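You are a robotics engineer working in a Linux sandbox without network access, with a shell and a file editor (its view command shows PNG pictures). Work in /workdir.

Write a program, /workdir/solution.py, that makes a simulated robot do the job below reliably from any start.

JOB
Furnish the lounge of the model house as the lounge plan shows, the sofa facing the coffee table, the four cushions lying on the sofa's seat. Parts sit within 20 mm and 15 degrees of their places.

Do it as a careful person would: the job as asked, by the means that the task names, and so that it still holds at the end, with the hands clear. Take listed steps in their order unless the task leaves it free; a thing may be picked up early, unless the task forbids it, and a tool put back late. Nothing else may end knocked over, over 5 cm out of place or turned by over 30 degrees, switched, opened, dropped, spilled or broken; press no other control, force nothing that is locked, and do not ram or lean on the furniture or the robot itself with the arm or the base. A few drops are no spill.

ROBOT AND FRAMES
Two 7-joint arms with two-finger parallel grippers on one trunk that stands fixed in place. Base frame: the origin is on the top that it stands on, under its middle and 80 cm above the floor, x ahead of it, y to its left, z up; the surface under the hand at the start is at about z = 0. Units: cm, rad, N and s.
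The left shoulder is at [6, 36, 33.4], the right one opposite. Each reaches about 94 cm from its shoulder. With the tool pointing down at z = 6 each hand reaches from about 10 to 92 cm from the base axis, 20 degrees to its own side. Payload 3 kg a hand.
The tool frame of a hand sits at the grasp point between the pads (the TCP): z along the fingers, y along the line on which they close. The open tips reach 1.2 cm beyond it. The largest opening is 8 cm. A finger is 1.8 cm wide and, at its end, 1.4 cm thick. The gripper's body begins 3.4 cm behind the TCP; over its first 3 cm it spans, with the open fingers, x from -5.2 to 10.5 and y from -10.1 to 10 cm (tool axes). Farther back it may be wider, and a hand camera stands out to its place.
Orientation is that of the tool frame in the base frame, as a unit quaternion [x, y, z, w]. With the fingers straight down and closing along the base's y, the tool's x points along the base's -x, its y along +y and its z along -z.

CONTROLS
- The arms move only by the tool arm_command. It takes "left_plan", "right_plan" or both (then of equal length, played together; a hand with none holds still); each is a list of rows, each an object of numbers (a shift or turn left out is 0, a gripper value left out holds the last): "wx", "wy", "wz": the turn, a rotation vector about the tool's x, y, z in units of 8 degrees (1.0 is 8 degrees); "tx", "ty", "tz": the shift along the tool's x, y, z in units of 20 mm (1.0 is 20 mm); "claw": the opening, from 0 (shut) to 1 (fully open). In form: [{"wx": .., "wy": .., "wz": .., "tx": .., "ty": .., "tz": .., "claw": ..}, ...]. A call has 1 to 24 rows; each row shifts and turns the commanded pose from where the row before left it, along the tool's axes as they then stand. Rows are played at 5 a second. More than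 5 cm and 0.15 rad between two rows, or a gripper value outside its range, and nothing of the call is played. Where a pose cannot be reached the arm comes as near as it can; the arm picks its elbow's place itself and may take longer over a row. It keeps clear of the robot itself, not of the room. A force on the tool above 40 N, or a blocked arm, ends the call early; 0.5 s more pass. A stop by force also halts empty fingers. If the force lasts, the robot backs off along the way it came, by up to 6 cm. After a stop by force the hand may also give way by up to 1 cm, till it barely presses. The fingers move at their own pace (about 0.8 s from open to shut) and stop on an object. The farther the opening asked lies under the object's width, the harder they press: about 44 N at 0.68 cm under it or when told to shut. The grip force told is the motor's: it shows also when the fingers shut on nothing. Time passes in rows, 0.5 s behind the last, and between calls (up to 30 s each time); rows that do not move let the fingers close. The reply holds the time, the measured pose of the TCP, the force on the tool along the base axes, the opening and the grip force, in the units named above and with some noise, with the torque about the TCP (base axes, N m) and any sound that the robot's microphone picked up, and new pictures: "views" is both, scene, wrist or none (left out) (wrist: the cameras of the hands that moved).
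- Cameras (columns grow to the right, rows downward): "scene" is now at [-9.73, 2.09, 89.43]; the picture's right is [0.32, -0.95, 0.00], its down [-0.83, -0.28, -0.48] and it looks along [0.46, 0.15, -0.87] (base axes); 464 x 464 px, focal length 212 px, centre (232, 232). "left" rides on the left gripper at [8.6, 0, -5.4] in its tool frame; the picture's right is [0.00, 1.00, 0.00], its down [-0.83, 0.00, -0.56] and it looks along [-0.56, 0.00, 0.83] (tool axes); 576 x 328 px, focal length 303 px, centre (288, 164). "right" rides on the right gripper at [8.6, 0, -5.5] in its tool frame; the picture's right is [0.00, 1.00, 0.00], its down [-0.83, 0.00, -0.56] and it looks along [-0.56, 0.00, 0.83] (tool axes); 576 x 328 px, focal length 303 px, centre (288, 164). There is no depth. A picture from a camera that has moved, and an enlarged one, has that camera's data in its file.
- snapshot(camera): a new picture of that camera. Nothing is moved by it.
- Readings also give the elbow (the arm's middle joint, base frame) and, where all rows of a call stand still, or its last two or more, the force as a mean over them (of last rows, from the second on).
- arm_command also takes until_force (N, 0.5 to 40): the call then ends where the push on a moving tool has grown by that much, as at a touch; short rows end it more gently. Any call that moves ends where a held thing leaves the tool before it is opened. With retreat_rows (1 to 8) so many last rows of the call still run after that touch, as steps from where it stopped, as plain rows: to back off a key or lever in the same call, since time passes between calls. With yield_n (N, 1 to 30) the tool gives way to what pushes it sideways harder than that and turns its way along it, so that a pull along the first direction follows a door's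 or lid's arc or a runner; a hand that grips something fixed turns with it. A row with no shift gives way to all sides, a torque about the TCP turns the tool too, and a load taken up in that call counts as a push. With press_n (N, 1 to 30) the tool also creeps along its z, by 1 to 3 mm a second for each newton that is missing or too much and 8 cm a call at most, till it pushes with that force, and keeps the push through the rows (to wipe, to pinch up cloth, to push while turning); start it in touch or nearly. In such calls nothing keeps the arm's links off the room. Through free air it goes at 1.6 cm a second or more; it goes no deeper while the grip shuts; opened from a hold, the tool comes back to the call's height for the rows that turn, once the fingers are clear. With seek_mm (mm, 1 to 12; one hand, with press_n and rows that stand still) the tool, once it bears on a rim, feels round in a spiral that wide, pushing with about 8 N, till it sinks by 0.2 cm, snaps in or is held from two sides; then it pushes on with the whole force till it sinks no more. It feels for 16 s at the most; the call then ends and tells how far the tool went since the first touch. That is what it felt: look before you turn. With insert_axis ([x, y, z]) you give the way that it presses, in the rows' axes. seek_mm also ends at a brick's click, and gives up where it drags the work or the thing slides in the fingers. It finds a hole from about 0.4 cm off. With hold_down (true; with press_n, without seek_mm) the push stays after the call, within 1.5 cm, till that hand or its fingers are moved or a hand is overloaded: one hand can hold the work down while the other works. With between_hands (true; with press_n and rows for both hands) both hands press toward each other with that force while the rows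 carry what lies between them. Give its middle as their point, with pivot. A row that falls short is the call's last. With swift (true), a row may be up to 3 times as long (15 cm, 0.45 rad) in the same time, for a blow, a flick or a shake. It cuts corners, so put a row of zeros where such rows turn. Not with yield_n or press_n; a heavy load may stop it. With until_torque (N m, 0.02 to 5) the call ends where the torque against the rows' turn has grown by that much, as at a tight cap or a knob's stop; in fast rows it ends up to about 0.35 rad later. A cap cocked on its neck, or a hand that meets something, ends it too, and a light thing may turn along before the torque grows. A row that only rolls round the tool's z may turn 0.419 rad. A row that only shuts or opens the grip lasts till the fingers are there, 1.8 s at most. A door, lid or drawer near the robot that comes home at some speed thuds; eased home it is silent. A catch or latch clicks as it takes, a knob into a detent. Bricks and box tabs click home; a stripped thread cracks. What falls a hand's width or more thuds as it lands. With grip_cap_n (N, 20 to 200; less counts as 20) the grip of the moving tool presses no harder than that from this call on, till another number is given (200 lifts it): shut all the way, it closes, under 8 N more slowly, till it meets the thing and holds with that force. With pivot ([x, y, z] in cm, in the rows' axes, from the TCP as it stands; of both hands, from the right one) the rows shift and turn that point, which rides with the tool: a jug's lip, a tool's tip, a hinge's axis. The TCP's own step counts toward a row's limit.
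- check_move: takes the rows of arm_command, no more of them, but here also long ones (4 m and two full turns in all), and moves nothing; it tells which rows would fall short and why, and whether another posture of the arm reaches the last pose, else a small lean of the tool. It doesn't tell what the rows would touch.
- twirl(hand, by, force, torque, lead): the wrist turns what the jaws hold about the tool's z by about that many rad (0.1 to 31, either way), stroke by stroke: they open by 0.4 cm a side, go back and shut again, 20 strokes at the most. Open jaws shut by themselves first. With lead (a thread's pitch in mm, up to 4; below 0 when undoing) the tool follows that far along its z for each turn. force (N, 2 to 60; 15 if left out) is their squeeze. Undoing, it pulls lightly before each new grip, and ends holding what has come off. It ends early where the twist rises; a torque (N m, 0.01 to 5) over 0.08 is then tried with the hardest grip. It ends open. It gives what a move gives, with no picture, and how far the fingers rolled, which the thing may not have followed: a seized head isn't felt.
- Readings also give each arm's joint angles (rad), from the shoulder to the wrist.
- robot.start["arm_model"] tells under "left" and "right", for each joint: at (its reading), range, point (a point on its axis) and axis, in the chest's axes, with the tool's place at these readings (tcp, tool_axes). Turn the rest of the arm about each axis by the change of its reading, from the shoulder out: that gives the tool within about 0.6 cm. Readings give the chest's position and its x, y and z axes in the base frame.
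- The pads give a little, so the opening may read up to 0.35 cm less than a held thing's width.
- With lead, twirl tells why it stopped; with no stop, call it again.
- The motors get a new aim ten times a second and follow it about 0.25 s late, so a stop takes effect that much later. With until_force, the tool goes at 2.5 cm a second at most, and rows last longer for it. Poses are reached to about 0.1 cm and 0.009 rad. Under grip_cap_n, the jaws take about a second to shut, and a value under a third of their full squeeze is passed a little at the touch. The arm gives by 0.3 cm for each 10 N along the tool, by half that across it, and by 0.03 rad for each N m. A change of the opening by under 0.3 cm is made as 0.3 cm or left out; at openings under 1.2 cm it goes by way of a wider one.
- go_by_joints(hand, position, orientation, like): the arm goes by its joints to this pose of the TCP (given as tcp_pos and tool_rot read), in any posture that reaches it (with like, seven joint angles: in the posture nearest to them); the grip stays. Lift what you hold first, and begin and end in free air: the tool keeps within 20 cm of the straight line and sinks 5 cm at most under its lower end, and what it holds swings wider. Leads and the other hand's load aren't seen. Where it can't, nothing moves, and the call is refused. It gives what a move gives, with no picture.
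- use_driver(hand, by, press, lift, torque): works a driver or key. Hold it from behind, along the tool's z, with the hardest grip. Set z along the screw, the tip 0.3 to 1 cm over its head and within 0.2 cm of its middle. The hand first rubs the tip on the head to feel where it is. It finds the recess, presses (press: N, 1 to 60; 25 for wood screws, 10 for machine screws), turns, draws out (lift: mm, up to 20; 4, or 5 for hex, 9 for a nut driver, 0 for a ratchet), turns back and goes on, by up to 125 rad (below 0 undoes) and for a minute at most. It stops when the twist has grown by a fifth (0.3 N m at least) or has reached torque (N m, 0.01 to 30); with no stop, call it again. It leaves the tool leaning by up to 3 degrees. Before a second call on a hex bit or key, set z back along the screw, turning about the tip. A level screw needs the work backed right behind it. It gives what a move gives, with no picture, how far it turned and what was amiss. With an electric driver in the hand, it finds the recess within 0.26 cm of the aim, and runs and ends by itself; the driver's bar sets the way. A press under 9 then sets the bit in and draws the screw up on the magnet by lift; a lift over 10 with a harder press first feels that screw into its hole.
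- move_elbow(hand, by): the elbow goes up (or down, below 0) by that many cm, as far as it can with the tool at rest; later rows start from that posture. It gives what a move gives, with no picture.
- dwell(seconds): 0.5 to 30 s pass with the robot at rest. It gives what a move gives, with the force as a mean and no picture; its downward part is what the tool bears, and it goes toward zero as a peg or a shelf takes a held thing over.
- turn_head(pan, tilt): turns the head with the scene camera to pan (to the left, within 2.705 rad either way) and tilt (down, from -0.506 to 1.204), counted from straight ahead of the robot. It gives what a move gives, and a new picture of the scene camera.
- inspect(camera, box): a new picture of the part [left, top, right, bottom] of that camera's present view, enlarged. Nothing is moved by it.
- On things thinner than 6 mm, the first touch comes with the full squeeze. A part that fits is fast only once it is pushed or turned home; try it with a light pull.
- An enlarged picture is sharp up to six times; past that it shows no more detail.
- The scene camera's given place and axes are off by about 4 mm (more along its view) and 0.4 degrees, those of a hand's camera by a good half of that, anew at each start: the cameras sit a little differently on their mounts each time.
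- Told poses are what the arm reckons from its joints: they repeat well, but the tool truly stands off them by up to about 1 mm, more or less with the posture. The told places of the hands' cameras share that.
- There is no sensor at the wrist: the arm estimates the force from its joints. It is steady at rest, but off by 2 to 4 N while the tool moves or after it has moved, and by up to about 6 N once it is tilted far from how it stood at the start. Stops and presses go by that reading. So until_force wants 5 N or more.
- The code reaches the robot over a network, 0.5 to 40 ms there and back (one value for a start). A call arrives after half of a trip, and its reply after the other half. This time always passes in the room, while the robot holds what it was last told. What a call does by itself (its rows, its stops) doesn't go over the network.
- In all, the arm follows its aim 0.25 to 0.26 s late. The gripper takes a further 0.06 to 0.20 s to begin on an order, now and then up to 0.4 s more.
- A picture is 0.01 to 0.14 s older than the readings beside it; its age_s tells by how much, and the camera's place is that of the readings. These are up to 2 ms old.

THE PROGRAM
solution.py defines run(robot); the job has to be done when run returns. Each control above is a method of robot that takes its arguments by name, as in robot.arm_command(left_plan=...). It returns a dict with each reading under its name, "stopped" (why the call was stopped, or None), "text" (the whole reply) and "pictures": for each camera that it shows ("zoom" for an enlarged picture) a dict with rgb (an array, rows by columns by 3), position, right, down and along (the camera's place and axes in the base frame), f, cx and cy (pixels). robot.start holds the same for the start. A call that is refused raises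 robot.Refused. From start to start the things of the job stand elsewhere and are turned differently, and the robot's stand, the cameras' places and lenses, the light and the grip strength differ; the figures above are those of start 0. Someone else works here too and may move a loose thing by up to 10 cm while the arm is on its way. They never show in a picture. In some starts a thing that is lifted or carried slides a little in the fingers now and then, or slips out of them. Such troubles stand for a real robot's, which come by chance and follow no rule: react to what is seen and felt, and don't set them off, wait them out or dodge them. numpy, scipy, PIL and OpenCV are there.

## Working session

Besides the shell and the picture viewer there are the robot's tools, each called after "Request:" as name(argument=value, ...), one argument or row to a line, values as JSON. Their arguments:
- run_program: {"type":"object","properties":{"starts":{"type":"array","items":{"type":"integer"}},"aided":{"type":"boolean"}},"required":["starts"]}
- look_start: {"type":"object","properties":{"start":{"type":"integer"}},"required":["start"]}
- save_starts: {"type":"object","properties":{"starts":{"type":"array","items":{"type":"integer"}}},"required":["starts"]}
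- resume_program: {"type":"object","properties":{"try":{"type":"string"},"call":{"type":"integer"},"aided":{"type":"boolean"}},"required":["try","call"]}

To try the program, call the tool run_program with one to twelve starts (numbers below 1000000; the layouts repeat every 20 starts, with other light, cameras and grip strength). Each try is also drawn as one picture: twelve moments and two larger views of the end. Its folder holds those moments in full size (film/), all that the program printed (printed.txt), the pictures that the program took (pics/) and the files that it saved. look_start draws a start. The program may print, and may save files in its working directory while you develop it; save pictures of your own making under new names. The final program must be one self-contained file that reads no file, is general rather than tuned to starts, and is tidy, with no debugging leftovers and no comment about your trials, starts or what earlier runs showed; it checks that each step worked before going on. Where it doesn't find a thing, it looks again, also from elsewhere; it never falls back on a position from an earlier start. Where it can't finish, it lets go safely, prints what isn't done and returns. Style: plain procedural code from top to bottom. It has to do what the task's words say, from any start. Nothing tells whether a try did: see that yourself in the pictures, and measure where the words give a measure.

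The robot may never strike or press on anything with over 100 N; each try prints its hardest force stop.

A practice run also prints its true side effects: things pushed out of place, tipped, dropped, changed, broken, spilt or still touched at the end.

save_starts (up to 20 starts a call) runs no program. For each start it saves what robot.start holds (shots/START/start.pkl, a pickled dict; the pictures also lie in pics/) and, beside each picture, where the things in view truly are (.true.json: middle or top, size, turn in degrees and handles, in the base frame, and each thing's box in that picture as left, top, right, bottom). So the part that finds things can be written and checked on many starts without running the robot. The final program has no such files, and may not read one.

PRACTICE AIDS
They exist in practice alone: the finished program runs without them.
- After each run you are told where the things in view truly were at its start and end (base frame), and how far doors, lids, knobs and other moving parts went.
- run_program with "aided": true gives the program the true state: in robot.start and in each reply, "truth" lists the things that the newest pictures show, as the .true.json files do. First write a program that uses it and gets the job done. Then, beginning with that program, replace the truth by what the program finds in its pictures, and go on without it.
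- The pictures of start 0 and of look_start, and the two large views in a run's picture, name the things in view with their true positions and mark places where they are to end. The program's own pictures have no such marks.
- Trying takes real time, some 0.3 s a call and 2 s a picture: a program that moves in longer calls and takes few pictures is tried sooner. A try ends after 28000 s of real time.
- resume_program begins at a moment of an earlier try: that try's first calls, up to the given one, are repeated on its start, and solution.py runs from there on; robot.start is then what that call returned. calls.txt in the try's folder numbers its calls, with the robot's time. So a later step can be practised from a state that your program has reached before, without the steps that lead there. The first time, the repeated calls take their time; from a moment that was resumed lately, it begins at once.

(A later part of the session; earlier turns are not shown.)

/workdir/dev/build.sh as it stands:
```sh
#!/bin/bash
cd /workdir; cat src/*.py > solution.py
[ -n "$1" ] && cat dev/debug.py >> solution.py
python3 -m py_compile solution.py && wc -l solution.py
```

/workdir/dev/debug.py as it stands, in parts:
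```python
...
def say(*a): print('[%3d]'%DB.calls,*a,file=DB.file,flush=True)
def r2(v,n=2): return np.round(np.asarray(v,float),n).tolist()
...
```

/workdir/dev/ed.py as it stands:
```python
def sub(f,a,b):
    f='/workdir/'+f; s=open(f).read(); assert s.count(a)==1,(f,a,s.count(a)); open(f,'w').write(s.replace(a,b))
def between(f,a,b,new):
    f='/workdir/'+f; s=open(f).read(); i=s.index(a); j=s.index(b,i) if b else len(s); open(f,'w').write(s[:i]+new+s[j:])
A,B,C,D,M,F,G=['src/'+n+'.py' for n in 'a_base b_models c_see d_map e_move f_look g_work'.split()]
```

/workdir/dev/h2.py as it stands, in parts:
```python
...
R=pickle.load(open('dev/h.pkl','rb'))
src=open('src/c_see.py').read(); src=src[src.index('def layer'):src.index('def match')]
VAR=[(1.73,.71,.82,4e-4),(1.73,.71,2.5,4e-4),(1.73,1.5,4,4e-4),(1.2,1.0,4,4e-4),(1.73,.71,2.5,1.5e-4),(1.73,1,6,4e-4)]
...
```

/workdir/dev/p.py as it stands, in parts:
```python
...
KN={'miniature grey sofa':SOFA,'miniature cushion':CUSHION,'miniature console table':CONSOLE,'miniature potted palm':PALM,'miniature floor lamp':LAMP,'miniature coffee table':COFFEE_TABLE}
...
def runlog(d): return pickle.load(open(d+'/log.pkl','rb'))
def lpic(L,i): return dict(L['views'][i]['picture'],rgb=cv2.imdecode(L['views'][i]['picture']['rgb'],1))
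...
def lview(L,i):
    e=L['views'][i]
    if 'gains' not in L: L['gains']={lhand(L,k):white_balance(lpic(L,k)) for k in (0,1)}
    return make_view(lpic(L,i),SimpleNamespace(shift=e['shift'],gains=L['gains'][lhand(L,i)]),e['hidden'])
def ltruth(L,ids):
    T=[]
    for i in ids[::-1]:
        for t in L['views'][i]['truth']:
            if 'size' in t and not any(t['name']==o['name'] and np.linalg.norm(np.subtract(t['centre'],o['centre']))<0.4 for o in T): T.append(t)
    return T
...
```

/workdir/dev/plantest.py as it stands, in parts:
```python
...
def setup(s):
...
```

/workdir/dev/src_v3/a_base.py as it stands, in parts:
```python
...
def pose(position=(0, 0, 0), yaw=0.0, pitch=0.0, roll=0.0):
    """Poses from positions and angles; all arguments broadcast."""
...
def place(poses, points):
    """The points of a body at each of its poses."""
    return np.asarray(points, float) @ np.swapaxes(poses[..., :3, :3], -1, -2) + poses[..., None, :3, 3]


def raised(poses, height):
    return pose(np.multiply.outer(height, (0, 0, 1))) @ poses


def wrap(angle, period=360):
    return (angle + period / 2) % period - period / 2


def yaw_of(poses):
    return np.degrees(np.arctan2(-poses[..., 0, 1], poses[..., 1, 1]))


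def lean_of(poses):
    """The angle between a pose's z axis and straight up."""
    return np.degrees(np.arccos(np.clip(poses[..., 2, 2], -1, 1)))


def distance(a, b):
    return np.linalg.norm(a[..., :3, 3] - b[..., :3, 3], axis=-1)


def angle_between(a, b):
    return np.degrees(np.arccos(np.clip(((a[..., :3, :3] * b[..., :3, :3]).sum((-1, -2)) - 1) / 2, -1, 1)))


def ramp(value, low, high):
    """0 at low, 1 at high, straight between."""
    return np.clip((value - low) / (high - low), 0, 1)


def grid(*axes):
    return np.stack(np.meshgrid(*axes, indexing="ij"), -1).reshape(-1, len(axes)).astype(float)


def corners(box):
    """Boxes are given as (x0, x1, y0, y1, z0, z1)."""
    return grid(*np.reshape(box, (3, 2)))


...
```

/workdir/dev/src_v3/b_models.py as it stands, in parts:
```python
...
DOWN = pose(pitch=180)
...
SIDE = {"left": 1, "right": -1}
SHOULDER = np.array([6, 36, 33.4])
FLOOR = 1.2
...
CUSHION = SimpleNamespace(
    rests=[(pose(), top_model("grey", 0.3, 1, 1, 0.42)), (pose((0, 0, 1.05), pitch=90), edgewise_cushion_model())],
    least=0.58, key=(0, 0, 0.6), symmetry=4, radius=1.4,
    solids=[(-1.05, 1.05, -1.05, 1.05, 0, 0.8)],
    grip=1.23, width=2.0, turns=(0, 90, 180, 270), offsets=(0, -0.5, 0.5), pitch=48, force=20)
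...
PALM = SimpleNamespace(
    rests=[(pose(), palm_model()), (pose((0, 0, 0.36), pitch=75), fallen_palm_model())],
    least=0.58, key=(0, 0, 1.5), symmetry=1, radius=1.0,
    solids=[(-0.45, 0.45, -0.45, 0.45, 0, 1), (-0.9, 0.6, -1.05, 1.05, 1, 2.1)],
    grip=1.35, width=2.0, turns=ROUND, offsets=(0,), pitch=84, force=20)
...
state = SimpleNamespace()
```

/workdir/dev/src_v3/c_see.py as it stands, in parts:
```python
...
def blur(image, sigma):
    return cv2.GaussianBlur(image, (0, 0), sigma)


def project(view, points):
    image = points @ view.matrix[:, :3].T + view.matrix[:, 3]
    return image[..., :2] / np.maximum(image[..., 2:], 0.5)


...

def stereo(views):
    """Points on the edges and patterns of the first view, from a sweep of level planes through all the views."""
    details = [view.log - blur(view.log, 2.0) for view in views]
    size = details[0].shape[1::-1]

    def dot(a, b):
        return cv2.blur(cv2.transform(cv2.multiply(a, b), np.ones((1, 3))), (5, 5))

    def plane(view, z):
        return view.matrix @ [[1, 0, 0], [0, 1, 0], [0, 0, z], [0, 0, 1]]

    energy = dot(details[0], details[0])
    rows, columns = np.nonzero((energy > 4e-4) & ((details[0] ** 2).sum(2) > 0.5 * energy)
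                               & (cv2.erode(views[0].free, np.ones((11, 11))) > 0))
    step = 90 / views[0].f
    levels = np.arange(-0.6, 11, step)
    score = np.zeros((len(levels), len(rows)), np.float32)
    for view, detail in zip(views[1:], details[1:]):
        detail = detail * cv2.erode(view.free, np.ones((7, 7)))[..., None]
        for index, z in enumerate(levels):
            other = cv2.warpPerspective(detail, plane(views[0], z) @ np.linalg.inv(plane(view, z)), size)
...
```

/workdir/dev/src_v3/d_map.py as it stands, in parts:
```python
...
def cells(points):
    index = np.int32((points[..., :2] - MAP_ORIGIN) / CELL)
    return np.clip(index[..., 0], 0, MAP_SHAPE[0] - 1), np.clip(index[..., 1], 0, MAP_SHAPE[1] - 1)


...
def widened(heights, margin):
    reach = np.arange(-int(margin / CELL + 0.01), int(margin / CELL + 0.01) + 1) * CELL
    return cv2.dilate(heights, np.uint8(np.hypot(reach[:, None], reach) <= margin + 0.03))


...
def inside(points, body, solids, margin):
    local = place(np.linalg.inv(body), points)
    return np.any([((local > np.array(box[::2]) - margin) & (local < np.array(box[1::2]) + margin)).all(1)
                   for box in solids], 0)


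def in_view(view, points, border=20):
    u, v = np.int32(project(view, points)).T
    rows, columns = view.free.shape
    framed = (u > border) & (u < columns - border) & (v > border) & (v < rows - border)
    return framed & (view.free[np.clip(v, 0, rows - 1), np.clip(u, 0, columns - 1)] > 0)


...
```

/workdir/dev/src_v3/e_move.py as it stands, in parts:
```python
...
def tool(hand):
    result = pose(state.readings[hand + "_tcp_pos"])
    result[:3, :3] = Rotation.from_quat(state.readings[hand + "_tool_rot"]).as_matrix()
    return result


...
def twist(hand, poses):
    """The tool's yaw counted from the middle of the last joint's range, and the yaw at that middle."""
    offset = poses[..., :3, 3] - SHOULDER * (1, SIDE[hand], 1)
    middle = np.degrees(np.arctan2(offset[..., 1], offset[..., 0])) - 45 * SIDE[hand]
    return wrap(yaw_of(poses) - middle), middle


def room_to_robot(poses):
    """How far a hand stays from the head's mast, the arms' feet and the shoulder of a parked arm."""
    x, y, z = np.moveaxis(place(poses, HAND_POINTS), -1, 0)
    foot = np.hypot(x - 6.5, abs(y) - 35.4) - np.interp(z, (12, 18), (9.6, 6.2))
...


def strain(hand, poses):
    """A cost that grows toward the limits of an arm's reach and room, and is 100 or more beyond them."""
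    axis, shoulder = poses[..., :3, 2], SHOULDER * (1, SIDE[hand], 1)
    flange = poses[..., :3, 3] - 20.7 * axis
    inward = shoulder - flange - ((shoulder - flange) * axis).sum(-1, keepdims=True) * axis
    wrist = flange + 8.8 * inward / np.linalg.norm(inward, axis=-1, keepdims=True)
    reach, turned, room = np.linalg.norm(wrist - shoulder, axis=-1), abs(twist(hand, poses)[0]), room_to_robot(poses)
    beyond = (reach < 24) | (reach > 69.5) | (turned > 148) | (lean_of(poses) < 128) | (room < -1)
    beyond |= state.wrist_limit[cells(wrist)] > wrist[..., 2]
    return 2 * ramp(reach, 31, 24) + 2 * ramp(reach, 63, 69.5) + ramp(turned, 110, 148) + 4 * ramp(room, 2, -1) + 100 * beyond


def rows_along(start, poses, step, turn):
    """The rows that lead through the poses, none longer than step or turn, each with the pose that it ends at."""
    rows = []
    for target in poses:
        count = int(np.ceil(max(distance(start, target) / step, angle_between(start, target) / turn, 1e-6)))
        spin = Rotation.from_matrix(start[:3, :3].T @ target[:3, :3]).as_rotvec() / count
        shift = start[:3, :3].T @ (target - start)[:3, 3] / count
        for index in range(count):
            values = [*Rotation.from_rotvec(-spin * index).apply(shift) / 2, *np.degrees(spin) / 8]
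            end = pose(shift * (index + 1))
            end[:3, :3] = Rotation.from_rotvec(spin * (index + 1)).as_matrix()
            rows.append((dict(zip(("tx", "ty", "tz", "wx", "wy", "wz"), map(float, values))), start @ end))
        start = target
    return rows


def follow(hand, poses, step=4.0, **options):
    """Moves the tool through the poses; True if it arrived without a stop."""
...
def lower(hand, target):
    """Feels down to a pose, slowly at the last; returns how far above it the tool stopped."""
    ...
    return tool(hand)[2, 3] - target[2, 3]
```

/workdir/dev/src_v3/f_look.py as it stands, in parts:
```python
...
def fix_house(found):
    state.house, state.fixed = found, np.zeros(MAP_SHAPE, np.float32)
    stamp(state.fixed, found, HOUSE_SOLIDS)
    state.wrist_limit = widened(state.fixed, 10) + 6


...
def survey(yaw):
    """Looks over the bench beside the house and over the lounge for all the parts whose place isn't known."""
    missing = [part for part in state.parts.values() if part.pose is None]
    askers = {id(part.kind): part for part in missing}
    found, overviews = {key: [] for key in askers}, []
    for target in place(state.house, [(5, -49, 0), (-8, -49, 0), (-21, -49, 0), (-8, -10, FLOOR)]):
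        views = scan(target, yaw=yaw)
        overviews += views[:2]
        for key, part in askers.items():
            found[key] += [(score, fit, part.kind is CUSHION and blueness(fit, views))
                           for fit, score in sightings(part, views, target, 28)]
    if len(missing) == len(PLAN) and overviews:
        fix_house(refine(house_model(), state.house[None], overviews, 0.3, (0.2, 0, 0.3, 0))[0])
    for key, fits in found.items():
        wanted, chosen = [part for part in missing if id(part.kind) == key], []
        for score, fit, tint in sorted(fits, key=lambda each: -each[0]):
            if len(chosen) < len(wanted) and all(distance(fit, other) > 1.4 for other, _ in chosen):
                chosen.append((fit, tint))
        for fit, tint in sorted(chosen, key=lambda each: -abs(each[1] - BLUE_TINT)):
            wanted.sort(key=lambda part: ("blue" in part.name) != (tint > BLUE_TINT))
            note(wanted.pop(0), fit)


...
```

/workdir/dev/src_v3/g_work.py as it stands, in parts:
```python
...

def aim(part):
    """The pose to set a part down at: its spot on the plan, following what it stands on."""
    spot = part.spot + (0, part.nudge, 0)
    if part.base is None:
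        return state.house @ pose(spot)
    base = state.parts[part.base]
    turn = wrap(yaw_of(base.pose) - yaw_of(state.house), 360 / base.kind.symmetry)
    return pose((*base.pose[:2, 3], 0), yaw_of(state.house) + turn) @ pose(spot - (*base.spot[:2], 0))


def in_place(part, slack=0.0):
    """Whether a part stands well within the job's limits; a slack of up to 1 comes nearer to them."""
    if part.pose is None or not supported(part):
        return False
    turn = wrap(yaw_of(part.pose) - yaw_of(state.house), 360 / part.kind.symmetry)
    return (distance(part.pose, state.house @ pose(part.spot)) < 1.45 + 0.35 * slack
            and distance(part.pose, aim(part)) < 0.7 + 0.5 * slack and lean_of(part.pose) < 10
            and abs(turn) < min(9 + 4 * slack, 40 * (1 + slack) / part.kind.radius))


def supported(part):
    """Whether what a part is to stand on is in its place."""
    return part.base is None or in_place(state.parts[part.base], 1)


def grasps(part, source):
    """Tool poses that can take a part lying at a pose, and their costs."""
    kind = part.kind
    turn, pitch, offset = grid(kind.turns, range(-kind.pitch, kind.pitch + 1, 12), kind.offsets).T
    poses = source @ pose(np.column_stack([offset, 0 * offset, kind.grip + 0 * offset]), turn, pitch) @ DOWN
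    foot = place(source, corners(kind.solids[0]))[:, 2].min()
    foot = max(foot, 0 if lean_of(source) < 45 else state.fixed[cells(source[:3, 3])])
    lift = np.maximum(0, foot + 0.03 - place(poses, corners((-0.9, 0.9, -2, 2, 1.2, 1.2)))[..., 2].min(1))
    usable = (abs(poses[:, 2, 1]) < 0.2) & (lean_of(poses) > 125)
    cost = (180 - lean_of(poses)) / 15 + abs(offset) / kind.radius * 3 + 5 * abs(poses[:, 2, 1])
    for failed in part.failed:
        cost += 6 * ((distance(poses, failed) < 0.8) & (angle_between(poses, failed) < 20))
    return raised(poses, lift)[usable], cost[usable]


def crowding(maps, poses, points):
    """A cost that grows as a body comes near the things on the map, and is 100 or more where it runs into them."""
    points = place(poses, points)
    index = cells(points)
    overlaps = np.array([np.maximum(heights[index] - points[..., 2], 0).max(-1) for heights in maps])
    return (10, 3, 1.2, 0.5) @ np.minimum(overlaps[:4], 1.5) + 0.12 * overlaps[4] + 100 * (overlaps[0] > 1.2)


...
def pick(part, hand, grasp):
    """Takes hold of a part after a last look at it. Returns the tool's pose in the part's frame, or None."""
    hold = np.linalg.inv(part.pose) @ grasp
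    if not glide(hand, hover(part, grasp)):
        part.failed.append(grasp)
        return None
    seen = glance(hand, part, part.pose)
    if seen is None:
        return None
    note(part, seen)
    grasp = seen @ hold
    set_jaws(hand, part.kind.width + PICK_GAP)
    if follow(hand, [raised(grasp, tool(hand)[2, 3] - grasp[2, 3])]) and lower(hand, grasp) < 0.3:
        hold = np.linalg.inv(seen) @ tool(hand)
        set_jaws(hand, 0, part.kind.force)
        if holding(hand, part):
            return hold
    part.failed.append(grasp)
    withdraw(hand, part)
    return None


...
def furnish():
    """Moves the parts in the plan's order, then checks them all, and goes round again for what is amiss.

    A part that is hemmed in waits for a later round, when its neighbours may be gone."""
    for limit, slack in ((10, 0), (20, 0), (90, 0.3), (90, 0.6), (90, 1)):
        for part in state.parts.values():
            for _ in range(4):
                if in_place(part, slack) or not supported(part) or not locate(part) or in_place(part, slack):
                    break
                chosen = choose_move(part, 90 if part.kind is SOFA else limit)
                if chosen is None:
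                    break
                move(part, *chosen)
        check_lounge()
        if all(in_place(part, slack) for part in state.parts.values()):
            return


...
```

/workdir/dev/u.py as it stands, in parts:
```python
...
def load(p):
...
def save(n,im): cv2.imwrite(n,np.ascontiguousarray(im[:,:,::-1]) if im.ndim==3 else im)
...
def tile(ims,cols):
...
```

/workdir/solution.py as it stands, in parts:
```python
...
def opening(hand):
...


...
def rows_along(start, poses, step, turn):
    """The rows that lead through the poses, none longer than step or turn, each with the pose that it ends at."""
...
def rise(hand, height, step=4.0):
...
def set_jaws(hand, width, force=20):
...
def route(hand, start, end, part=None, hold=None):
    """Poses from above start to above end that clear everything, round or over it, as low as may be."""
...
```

```bash
cd /workdir && python3 - <<'E'
exec(open('/workdir/dev/ed.py').read())
between(M,'def strain(','def rows_along','''def strain(hand, poses):
    """A cost that grows toward the limits of an arm's reach and room, and is 100 or more beyond them.

    The wrist's casing stands out on the arm's inner side, and comes forward as the arm swings its elbow in."""
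    axis, shoulder = poses[..., :3, 2], SHOULDER * (1, SIDE[hand], 1)
    flange = poses[..., :3, 3] - 20.7 * axis
    back = shoulder - flange - ((shoulder - flange) * axis).sum(-1, keepdims=True) * axis
    back /= np.linalg.norm(back, axis=-1, keepdims=True)
    inner = SIDE[hand] * np.cross(back, axis)
    wrist = np.array([flange + along * back + across * inner for along, across in ((8.8, 0), (8.8, 10), (-3.2, 12.9))])
    cramped = np.tensordot((100, 4, 2, 1), [(limit[cells(wrist)] > wrist[..., 2]).any(0) for limit in state.wrist_limits], 1)
    reach, turned, room = np.linalg.norm(wrist[0] - shoulder, axis=-1), abs(twist(hand, poses)[0]), room_to_robot(poses)
    beyond = (reach < 24) | (reach > 69.5) | (turned > 148) | (lean_of(poses) < 128) | (room < -1)
    return (2 * ramp(reach, 31, 24) + 2 * ramp(reach, 63, 69.5) + ramp(turned, 110, 148) + 4 * ramp(room, 2, -1)
            + cramped + 100 * beyond)


''')
sub(F,'state.wrist_limit = widened(state.fixed, 10) + 6','state.wrist_limits = [widened(state.fixed, margin) + 6 for margin in (3.5, 5.5, 7, 8.5)]')
sub(G,'poses = source @ pose(np.column_stack([offset, 0 * offset, kind.grip + 0 * offset]), turn, pitch) @ DOWN',
      'poses = source @ pose((0, 0, kind.grip), turn) @ pose(np.outer(offset, (1, 0, 0)), pitch=pitch) @ DOWN')
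between(G,'def aim(','def supported','''def aim(part):
    """The pose to set a part down at: by its spot on the plan, following what it stands on as far as the plan allows."""
    spot, wanted = state.house @ pose(part.spot), state.house @ pose(part.spot + (0, part.nudge, 0))
    if part.base is not None:
        base = state.parts[part.base]
        turn = wrap(yaw_of(base.pose) - yaw_of(state.house), 360 / base.kind.symmetry)
        wanted = pose((*base.pose[:2, 3], 0), yaw_of(state.house) + turn) @ pose(part.spot + (0, part.nudge, 0) - (*base.spot[:2], 0))
    return pose((spot - wanted)[:3, 3] * (1 - 1.25 / max(1.25, distance(wanted, spot)))) @ wanted


def in_place(part, slack=0.0):
    """Whether a part stands well within the job's limits; a slack of up to 1 comes nearer to them."""
    if part.pose is None or not supported(part):
        return False
    turn = wrap(yaw_of(part.pose) - yaw_of(state.house), 360 / part.kind.symmetry)
    return (distance(part.pose, state.house @ pose(part.spot)) < 1.55 + 0.25 * slack
            and distance(part.pose, aim(part)) < 0.7 + 0.5 * slack and lean_of(part.pose) < 10
            and abs(turn) < min(9 + 4 * slack, 40 * (1 + slack) / part.kind.radius))


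''')
sub(G,'((10, 0), (20, 0), (90, 0.3), (90, 0.6), (90, 1))','((10, 0), (20, 0.3), (90, 0.5), (90, 0.7), (90, 1))')
E
python3 - <<'E'
exec(open('dev/plantest.py').read().split("if __name__")[0])
setup(9)
for w in ((44.3,50,4.7),(44,51.3,4.7),(39,49.2,3.2),(44.8,42.2,4.5),(49.2,34.2,8.4)): print(w,strain('left',pose(w)@DOWN))
E
(python3 dev/plantest.py 18 19 9 11 3 > /tmp/pt1.txt 2>&1 &)
cat > dev/vase.py <<'E'
# how the stereo map shows the small props
exec(open('dev/p.py').read())
cv2.setNumThreads(1)
if not os.path.exists('/tmp/vs.pkl'):
    out=[]
    for r in sorted(glob.glob('runs/01[57]*/')):
        L=runlog(r); k=0; z=0
        for e in L['events']:
            if e[0]!='scan' or len(e[1])<4: continue
            T=ltruth(L,e[1]); V=[t for t in T if t['name']=='miniature vase']
            if not V: continue
            zoom=e[3]>1.5
            if (zoom and z>=1) or (not zoom and k>=2): continue
            views=[lview(L,i) for i in e[1]]
            if all(in_view(v,np.array([V[0]['centre']]))[0] for v in views):
                k+=not zoom; z+=zoom; out.append((r,e[1],T))
    pickle.dump(out,open('/tmp/vs.pkl','wb'))
def tops(T,P):
    top=np.zeros(len(P))
    for t in T:
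        if t['name']=='model house': continue
        a,b,c=np.array(t['size'])/2; m=inside(P*(1,1,0),pose((*t['centre'][:2],0),t['yaw']),[(-a,a,-b,b,0,0)],.45); top[m]=np.maximum(top[m],t['foot_top_z'][1])
    return top
last=None; res=[]
for r,ids,T in pickle.load(open('/tmp/vs.pkl','rb')):
    if r!=last: L=runlog(r); last=r; ALL=ltruth(L,list(range(20)))
    views=[lview(L,i) for i in ids]; t0=time.time(); P=stereo(views); dt=time.time()-t0
    c=[t for t in T if t['name']=='miniature vase'][0]['centre']; d=np.linalg.norm(P[:,:2]-c[:2],axis=1); m=d<.8
    near=(d<14)&(P[:,2]>.25); ghost=near&(P[:,2]>tops(T+[t for t in ALL if t['name'] not in KN],P)+.45)
    res.append((views[0].f>400,P[m,2].max() if m.any() else 0,m.sum(),ghost.sum(),dt))
res=np.array(res,float)
for z in (0,1):
    R=res[res[:,0]==z]; print('zoom',z,'top',R[:,1].round(1).tolist()); print('   ghosts',R[:,3].astype(int).tolist(),'t',R[:,4].mean().round(1))
E
time python3 dev/vase.py
```

```text
(44.3, 50, 4.7) 3.0
(44, 51.3, 4.7) 7.0
(39, 49.2, 3.2) 1.7487483357501352
(44.8, 42.2, 4.5) 3.0
(49.2, 34.2, 8.4) 0.0Traceback (most recent call last):
  File "/workdir/dev/vase.py", line 4, in <module>
    if not os.path.exists('/tmp/vs.pkl'):
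           ^^
NameError: name 'os' is not defined. Did you forget to import 'os'?

real	0m0.418s
user	0m0.381s
sys	0m0.032s
```

```bash
cd /workdir && sed -i 's/widened(state.fixed, margin) + 6 for/widened(state.fixed, margin) + 5 for/' src/f_look.py && sed -i '1a import os' dev/vase.py && time python3 dev/vase.py; cat /tmp/pt1.txt
```

```text
zoom 0 top [1.8, 1.9, 1.8, 1.9, 1.8, 1.8, 1.9, 1.9, 1.6, 1.8, 1.8, 1.9, 2.0, 1.8, 1.9, 1.9, 1.4, 1.1, 1.9, 1.7]
   ghosts [28, 57, 33, 60, 17, 45, 12, 127, 75, 35, 103, 20, 104, 8, 200, 67, 136, 79, 158, 25] t 0.4
zoom 1 top [1.9, 1.8, 1.8, 2.0, 1.9, 1.5, 1.9, 2.1, 1.6, 1.7, 1.9, 1.9, 1.7, 1.7, 1.8, 1.7, 1.9, 2.0, 1.6, 1.8, 1.6, 2.0]
   ghosts [10, 15, 1, 381, 9, 15, 3, 101, 0, 21, 0, 4, 0, 0, 6, 6, 0, 7, 0, 2, 0, 0] t 0.6
18 lamp:l1 sofa:l1 c:l7/12 c>:r7 c:l3 c:l3 c>:r8 c:l4 cons:l8 palm:l1 tabl:l5/12 t 16
19 lamp:l1 sofa:l2 c:l8/12 c:l7/12 c:l8/12 c>:r9 c:l5 cons:l6 palm:l2 tabl:l4 t 14
real	0m29.765s
user	0m29.208s
sys	0m0.491s
```

```bash
cd /workdir && python3 - <<'E'
exec(open('dev/p.py').read())
L=runlog('runs/017_start6'); c=np.array([33.5,-2,.9])
for e in L['events']:
    if e[0]=='scan' and len(e[1])==4:
        P=e[4]; m=np.linalg.norm(P[:,:2]-c[:2],axis=1)<.8
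        views=[lview(L,i) for i in e[1]]
        vis=[bool(in_view(v,c[None])[0]) for v in views]
        if any(vis): print(e[1][0],e[3],vis,m.sum(),P[m,2].max().round(1) if m.any() else 0)
ims=[]
for i in (3,7,8,11,95,117,118,119):
    v=lview(L,i); u,w=np.int32(project(v,c)); k=int(v.f/12); im=lpic(L,i)['rgb']; im=np.pad(im,((99,99),(99,99),(0,0)))[np.clip(w,0,328)+99-k:np.clip(w,0,328)+99+k,np.clip(u,0,576)+99-k:np.clip(u,0,576)+99+k]; ims.append(cv2.resize(im,(200,200),interpolation=cv2.INTER_CUBIC))
save('v/a.png',tile(ims,8))
E
cat /tmp/pt1.txt
```

```text
4 1 [False, False, True, True] 0 0
8 1 [True, True, True, True] 28 1.4
12 1 [True, True, True, True] 24 1.1
20 2.0 [True, False, True, True] 71 1.7
32 1.0 [False, False, False, True] 71 1.7
44 2.0 [False, True, False, True] 98 1.7
76 1.4285714285714286 [True, True, True, True] 0 0
82 2.0 [True, True, True, True] 159 1.6
87 2.0 [True, True, True, True] 62 0.9
91 1 [True, True, True, True] 18 0.6
95 2.0 [True, True, True, True] 40 0.5
99 2.0 [True, True, True, True] 104 1.6
109 2.0 [True, True, True, True] 92 2.0
117 2.0 [True, True, True, True] 46 1.7
122 2.0 [True, True, True, True] 231 1.7
127 2.0 [True, True, True, True] 138 1.9
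135 2.0 [True, True, True, True] 93 1.6
140 2.0 [True, True, True, True] 21 0.7
145 2.0 [True, True, True, True] 116 1.5
150 2.0 [True, True, True, True] 213 1.9
162 2.0 [True, True, True, True] 44 0.7
167 2.0 [True, True, True, True] 259 2.0
18 lamp:l1 sofa:l1 c:l7/12 c>:r7 c:l3 c:l3 c>:r8 c:l4 cons:l8 palm:l1 tabl:l5/12 t 16
19 lamp:l1 sofa:l2 c:l8/12 c:l7/12 c:l8/12 c>:r9 c:l5 cons:l6 palm:l2 tabl:l4 t 14
 9 lamp>:r6 lamp:l2^9 sofa>:l21/24 sofa:l4 c:l6 c:l7 c:l8/12 c:l10/24 cons:l6 palm:l3 tabl:l3 t 17
```

View /workdir/v/a.png

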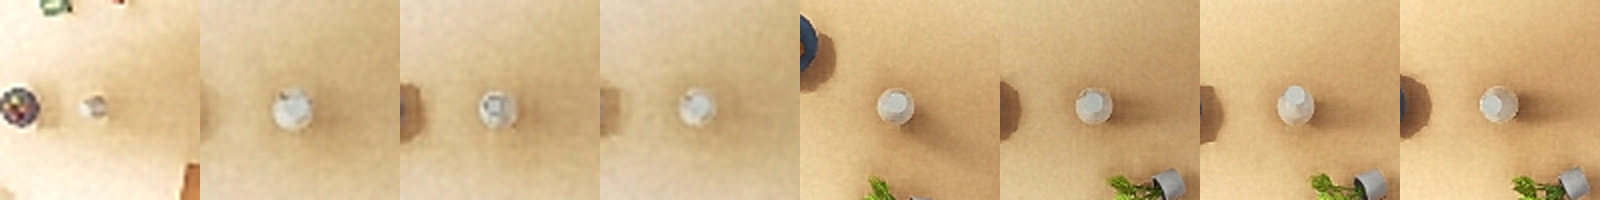

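```bash
cd /workdir && cat > dev/vase2.py <<'E'
exec(open('dev/p.py').read())
cv2.setNumThreads(1)
def tops(T,P):
    top=np.zeros(len(P))
    for t in T:
        if t['name']=='model house': continue
        a,b,c=np.array(t['size'])/2; m=inside(P*(1,1,0),pose((*t['centre'][:2],0),t['yaw']),[(-a,a,-b,b,0,0)],.45); top[m]=np.maximum(top[m],t['foot_top_z'][1])
    return top
src=open('src/c_see.py').read(); src=src[src.index('def stereo'):]
VAR={'old':src}
for nm,k,s,e in (('c1',1,1.0,4e-4),('c1.5',1.5,1.0,6e-4),('c2',2,1.3,8e-4)):
    VAR[nm]=src.replace('details = [view.log - blur(view.log, 2.0) for view in views]','details = [det(view,%s,%s) for view in views]'%(k,s)).replace('energy > 4e-4','energy > %s'%e)
def det(view,k,s):
    c=cv2.transform(view.log,np.array([[0.58,0.58,0.58],[-k,0,k],[-k*.6,k*1.2,-k*.6]]))
    return c-blur(c,2.0*s)
sets=[('runs/017_start6/',list(range(i,i+4))) for i in (8,12,76,87,91,95,117,140,162)]+[(r,i) for r,i,_ in pickle.load(open('/tmp/vs.pkl','rb'))[::4]]
last=None; res={k:[] for k in VAR}
for r,ids in sets:
    if r!=last: L=runlog(r); last=r; ALL=ltruth(L,list(range(20)))
    views=[lview(L,i) for i in ids]; T=ltruth(L,ids); c=[t for t in T if t['name']=='miniature vase'][0]['centre']
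    for k,s in VAR.items():
        exec(s); P=stereo(views); d=np.linalg.norm(P[:,:2]-c[:2],axis=1); m=d<.8
        near=(d<14)&(P[:,2]>.25); ex=P[:,2]-tops(T+[t for t in ALL if t['name'] not in KN],P)
        res[k].append((P[m,2].max() if m.any() else 0,(near&(ex>.45)).sum(),(near&(ex>1.2)).sum()))
for k,R in res.items():
    R=np.array(R); print(k,'top',R[:,0].round(1).tolist()); print('   ghosts',R[:,1].astype(int).tolist(),'tall',R[:,2].astype(int).tolist())
E
time python3 dev/vase2.py; tail -2 /tmp/pt1.txt
```

```text
old top [1.4, 1.1, 0.0, 0.9, 0.6, 0.5, 1.7, 0.7, 0.7, 1.8, 1.8, 1.5, 1.8, 1.9, 1.7, 1.6, 1.9, 1.6, 1.4, 1.7]
   ghosts [136, 79, 340, 0, 15, 0, 1, 0, 0, 28, 1, 15, 17, 0, 0, 75, 20, 0, 136, 25] tall [2, 3, 32, 0, 5, 0, 0, 0, 0, 0, 0, 8, 1, 0, 0, 6, 14, 0, 2, 18]
c1 top [1.5, 1.8, 0.0, 0.8, 0.6, 1.8, 1.7, 0.7, 1.4, 1.8, 1.8, 1.5, 1.8, 1.8, 1.7, 1.6, 1.9, 1.6, 1.5, 1.7]
   ghosts [149, 92, 339, 0, 17, 0, 1, 0, 0, 32, 0, 8, 13, 0, 0, 70, 33, 0, 149, 35] tall [2, 5, 33, 0, 5, 0, 0, 0, 0, 0, 0, 8, 2, 0, 0, 6, 27, 0, 2, 24]
c1.5 top [1.7, 2.1, 2.4, 1.5, 0.6, 1.8, 1.7, 1.9, 1.4, 1.8, 1.8, 1.5, 1.8, 1.8, 1.7, 1.5, 1.9, 1.6, 1.7, 1.7]
   ghosts [152, 109, 355, 0, 12, 0, 1, 0, 0, 30, 0, 13, 28, 0, 0, 59, 52, 0, 152, 43] tall [5, 4, 29, 0, 0, 0, 0, 0, 0, 0, 0, 10, 18, 0, 0, 6, 48, 0, 5, 27]
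c2 top [1.7, 2.0, 2.7, 1.8, 1.3, 1.8, 1.7, 1.8, 1.4, 1.7, 1.8, 1.5, 1.7, 1.8, 1.7, 1.5, 1.8, 1.5, 1.7, 1.6]
   ghosts [257, 220, 595, 1, 43, 1, 16, 10, 0, 50, 3, 63, 129, 9, 10, 159, 157, 1, 257, 92] tall [40, 7, 31, 0, 2, 0, 0, 0, 0, 0, 0, 38, 67, 0, 1, 53, 98, 0, 40, 55]
11 lamp:l3/12 sofa>:l12/12 sofa:l4 (c 10) c>:r9 c:l4 c:l6 c:l8/12 cons:l8 palm:l4 tabl:l3 c>:r10 c:l5 t 17
 3 lamp:l2 sofa:l3 c:l5/12 c>:r7 c:l3 c:l6/12 c:l8/12 cons:l6^9 palm:l4/12 tabl:l2 t 15
real	0m44.207s
user	0m43.938s
sys	0m0.225s
```

```bash
cd /workdir && python3 - <<'E'
exec(open('/workdir/dev/ed.py').read())
sub(C,'''    details = [view.log - blur(view.log, 2.0) for view in views]
''','''    details = [detail_of(view) for view in views]
''')
sub(C,'energy > 4e-4','energy > 6e-4')
sub(C,'def stereo(','''def detail_of(view):
    """The fine changes of brightness and colour in a view."""
    channels = cv2.transform(view.log, np.array([[0.58, 0.58, 0.58], [-1.5, 0, 1.5], [-0.9, 1.8, -0.9]]))
    return channels - blur(channels, 2.0)


def stereo(''')
E
cat > dev/vase3.py <<'E'
exec(open('dev/vase2.py').read().split("src=open")[0])
def en(v,P,k):
    E=cv2.dilate(cv2.blur((detail_of(v)**2).sum(2),(3,3)),np.ones((k,k))); u,w=np.int32(project(v,P)).T; return E[w,u]
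for r in ('runs/017_start6/','runs/017_start17/','runs/017_start4/','runs/015_start10/','runs/015_start16/'):
    L=runlog(r); ALL=ltruth(L,list(range(20))); ev=[e for e in L['events'] if e[0]=='scan' and len(e[1])==4]
    P0=np.vstack([stereo([lview(L,i) for i in e[1]]) for e in ev[:3]]); P0=P0[P0[:,2]>.25]
    c=[t for t in ALL if t['name']=='miniature vase'][0]['centre']; vase=(np.linalg.norm(P0[:,:2]-c[:2],axis=1)<.7)&(P0[:,2]>1)
    ghost=P0[:,2]>tops(ALL,P0)+.45; n=0
    for e in ev[3:]:
        views=[lview(L,i) for i in e[1]]; cov=np.all([in_view(v,P0) for v in views],0)
        if (cov&vase).sum()<3: continue
        E=np.sort([en(v,P0[cov],2*int(v.f/200)+1) for v in views],0)[1]
        print(r[5:],e[1][0],round(e[3],1),'vase',(np.percentile(E[vase[cov]],[10,50])*1e4).round(),'ghost',ghost[cov].sum(),(np.percentile(E[ghost[cov]],[25,50,75])*1e4).round() if ghost[cov].any() else '','bg',(np.median(cv2.dilate(cv2.blur((detail_of(views[0])**2).sum(2),(3,3)),np.ones((5,5))))*1e4).round())
        n+=1
        if n>2: break
E
python3 dev/vase3.py
```

```text
017_start6/ 44 2.0 vase [125. 196.] ghost 652 [ 216. 1520. 2360.] bg 5.0
017_start6/ 76 1.4 vase [149. 416.] ghost 1711 [ 487. 1271. 1703.] bg 13.0
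017_start6/ 82 2.0 vase [112. 342.] ghost 1086 [ 524.  753. 1495.] bg 4.0
017_start17/ 20 2.0 vase [ 58. 137.] ghost 885 [243. 451. 602.] bg 1.0
017_start17/ 44 2.0 vase [ 53. 112.] ghost 162 [ 1. 17. 98.] bg 1.0
017_start17/ 56 2.0 vase [21. 40.] ghost 1901 [ 54. 223. 320.] bg 1.0
017_start4/ 42 2.0 vase [52. 81.] ghost 307 [ 63. 206. 453.] bg 1.0
017_start4/ 68 1.4 vase [ 23. 179.] ghost 5340 [ 31. 138. 401.] bg 5.0
017_start4/ 80 2.0 vase [38. 94.] ghost 1698 [ 33. 363. 480.] bg 1.0
015_start10/ 16 2.0 vase [ 72. 114.] ghost 463 [ 206.  928. 1669.] bg 2.0
015_start10/ 30 2.0 vase [110. 166.] ghost 1045 [ 103.  177. 1356.] bg 8.0
015_start10/ 37 1.4 vase [109. 215.] ghost 5696 [ 37. 166. 381.] bg 6.0
015_start16/ 43 2.0 vase [ 95. 125.] ghost 967 [  27.  103. 2287.] bg 5.0
015_start16/ 50 1.4 vase [ 22. 144.] ghost 6602 [ 24. 187. 999.] bg 8.0
015_start16/ 71 2.0 vase [149. 254.] ghost 4 [31. 53. 70.] bg 0.0
```

```bash
cd /workdir && python3 - <<'E'
exec(open('/workdir/dev/ed.py').read())
sub(F,'[(5, -49, 0), (-8, -49, 0), (-21, -49, 0), (-8, -10, FLOOR)]','[(12, -53, 0), (1, -49, 0), (-10, -49, 0), (-21, -49, 0), (-8, -10, FLOOR)]')
between(G,'def grasps(','def crowding','''def grasps(part, source):
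    """Tool poses that can take a part lying at a pose, and their costs. A fallen palm fits the fingers from any side."""
    kind, fallen = part.kind, lean_of(source) > 45
    turn, pitch, offset = grid(kind.turns, range(-kind.pitch, kind.pitch + 1, 12), kind.offsets).T
    holds = pose((0, 0, kind.grip), turn) @ pose(np.outer(offset, (1, 0, 0)), pitch=pitch) @ DOWN
    foot = max(place(source, corners(kind.solids[0]))[:, 2].min(), fallen * state.fixed[cells(source[:3, 3])])
    poses, cost = source @ holds, abs(offset) / kind.radius * 3
    if fallen and kind is PALM:
        middle = place(source, [(0, 0, 1.1)])[0]
        poses, cost = np.vstack([poses, pose((*middle[:2], foot)) @ holds[pitch == 0]]), np.append(cost, cost[pitch == 0] + 2)
    cost += (180 - lean_of(poses)) / 15 + 5 * abs(poses[:, 2, 1])
    for failed in part.failed:
        alike = distance(poses, failed) < 0.8
        cost += alike * (4 * (angle_between(poses, failed) < 20) + 2 * (abs(poses[:, :3, 1] @ failed[:3, 1]) > 0.9))
    lift = np.maximum(0, foot + 0.03 - place(poses, corners((-0.9, 0.9, -2, 2, 1.2, 1.2)))[..., 2].min(1))
    usable = (abs(poses[:, 2, 1]) < 0.2) & (lean_of(poses) > 125)
    return raised(poses, lift)[usable], cost[usable]


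''')
sub(G,'''    if follow(hand, [raised(grasp, tool(hand)[2, 3] - grasp[2, 3])]) and lower(hand, grasp) < 0.3:''','''    spare = 0.3 if part.kind is CUSHION else 0.8
    if follow(hand, [raised(grasp, tool(hand)[2, 3] - grasp[2, 3])]) and lower(hand, grasp) < spare:''')
E
cat dev/topple.py; dev/build.sh debug
```

```text
def survey(yaw):
    T={}
    for target in place(state.house, [(4, -49, 0), (-8,-49,0), (-20, -49, 0)]):
        scan(target)
        for e in LOG[-4:]:
            for t in e['truth']:
                if 'size' in t and t['name']!='model house': T[t['name'],tuple(np.round(t['centre']))]=t
    DB.T=list(T.values())
def furnish():
    pts=np.vstack([place(pose(t['centre'],t['yaw']),fill([(-t['size'][0]/2,t['size'][0]/2,-t['size'][1]/2,t['size'][1]/2,0,0)],.5)) for t in DB.T]+[place(state.house,fill([(-20,20,-36,-30,0,0)],.5))])
    for name,z,L,rad,push in (('miniature floor lamp',7.6,10,1.1,4.5),('miniature console table',4.3,5,1.2,3.4),('miniature potted palm',2.7,3,1.0,1.8)):
        t=[t for t in DB.T if t['name']==name][0]; c=np.array([*t['centre'][:2],0]); 
        angs=np.array([t['yaw'],t['yaw']+180]) if 'console' in name else np.arange(0,360,15)
        own=inside(pts*(1,1,0),pose(c,t['yaw']),[(-t['size'][0]/2,t['size'][0]/2,-t['size'][1]/2,t['size'][1]/2,-1,1)],.1)
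        tree=cKDTree(pts[~own][:,:2])
        wide=6 if 'console' in name else 0.5
        a=max(angs,key=lambda a:min(tree.query(place(pose(c,a),fill([(2,L,-wide,wide,0,0)],.5))[:,:2])[0].min(),4)+.3*min(tree.query(place(pose(c,a),[(-rad-1.5,0,0)])[:,:2])[0].min(),3))
        opts=[(strain(h,P[None])[0],h,P) for h in SIDE for k in (0,180) for P in [pose(place(pose(c,a),[(-rad-1.4,0,z)])[0],a+k)@DOWN]]
        _,h,P=min(opts,key=lambda o:o[0]); make_way(h); glide(h,raised(P,10)); set_jaws(h,0); follow(h,[raised(P,10),P],1.0,until_force=9)
        d=place(pose(yaw=a),[(1,0,0)])[0]
        follow(h,[pose(d*(push+.5))@P],0.5,until_force=10); rise(h,14); set_jaws(h,8)
        m=c+d*L/2
        scan(m,1,0); scan(m,2,0); scan(m,2,60,25)
        say(name,[(t['centre'],t['tilt'],t['yaw']) for t in DB.truth if t['name']==name])
    h='left'; make_way(h)
    if DB.tips:
      for pitch in (0,12,24,36,48,-24,-40):
        P=pose(place(state.house,[(-8,-15,FLOOR+2.6)])[0],0,pitch)@DOWN
        glide(h,raised(P,3)); set_jaws(h,2.9); follow(h,[P],1); follow(h,[raised(P,-1.6)],0.08,until_force=6)
        say('tip',pitch,'z',r2(tool(h)[2,3]-FLOOR),'model %.2f'%(1.2*np.cos(np.radians(pitch))+.9*abs(np.sin(np.radians(pitch)))),state.readings[h+'_contact_force']); rise(h,4)
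DB.tips=True
1144 solution.py
```

```bash
cd /workdir && cat > dev/inject.py <<'E'

# ======== practice only: drop parts on the way
_carry=carry; DROP={'lamp','sofa','back grey cushion','front blue cushion','console','palm','coffee table'}
def carry(part,hand,hold,target):
    if part.name not in DROP: return _carry(part,hand,hold,target)
    DROP.remove(part.name); rng=np.random.default_rng(int(abs(tool(hand)[0,3]*100)))
    path=route(hand,tool(hand),target@hold,part,hold); rise(hand,1.2,.5)
    k=max(2,int(len(path)*rng.uniform(.1,.95))); follow(hand,path[:k-1],2.0)
    rows=[r for r,_ in rows_along(tool(hand),path[k-1:k+2],1.0,2.3)][:4]
    for r in rows: r['claw']=min(1,(part.kind.width+.8)/8)
    state.readings=state.robot.arm_command(**{hand+'_plan':rows}); set_jaws(hand,0)
    say('  INJECTED DROP',part.name,'at',r2(tool(hand)[:3,3],1),'w',opening(hand))
    return False
E
dev/build.sh debug; cat dev/inject.py >> solution.py
```

```text
1144 solution.py
```

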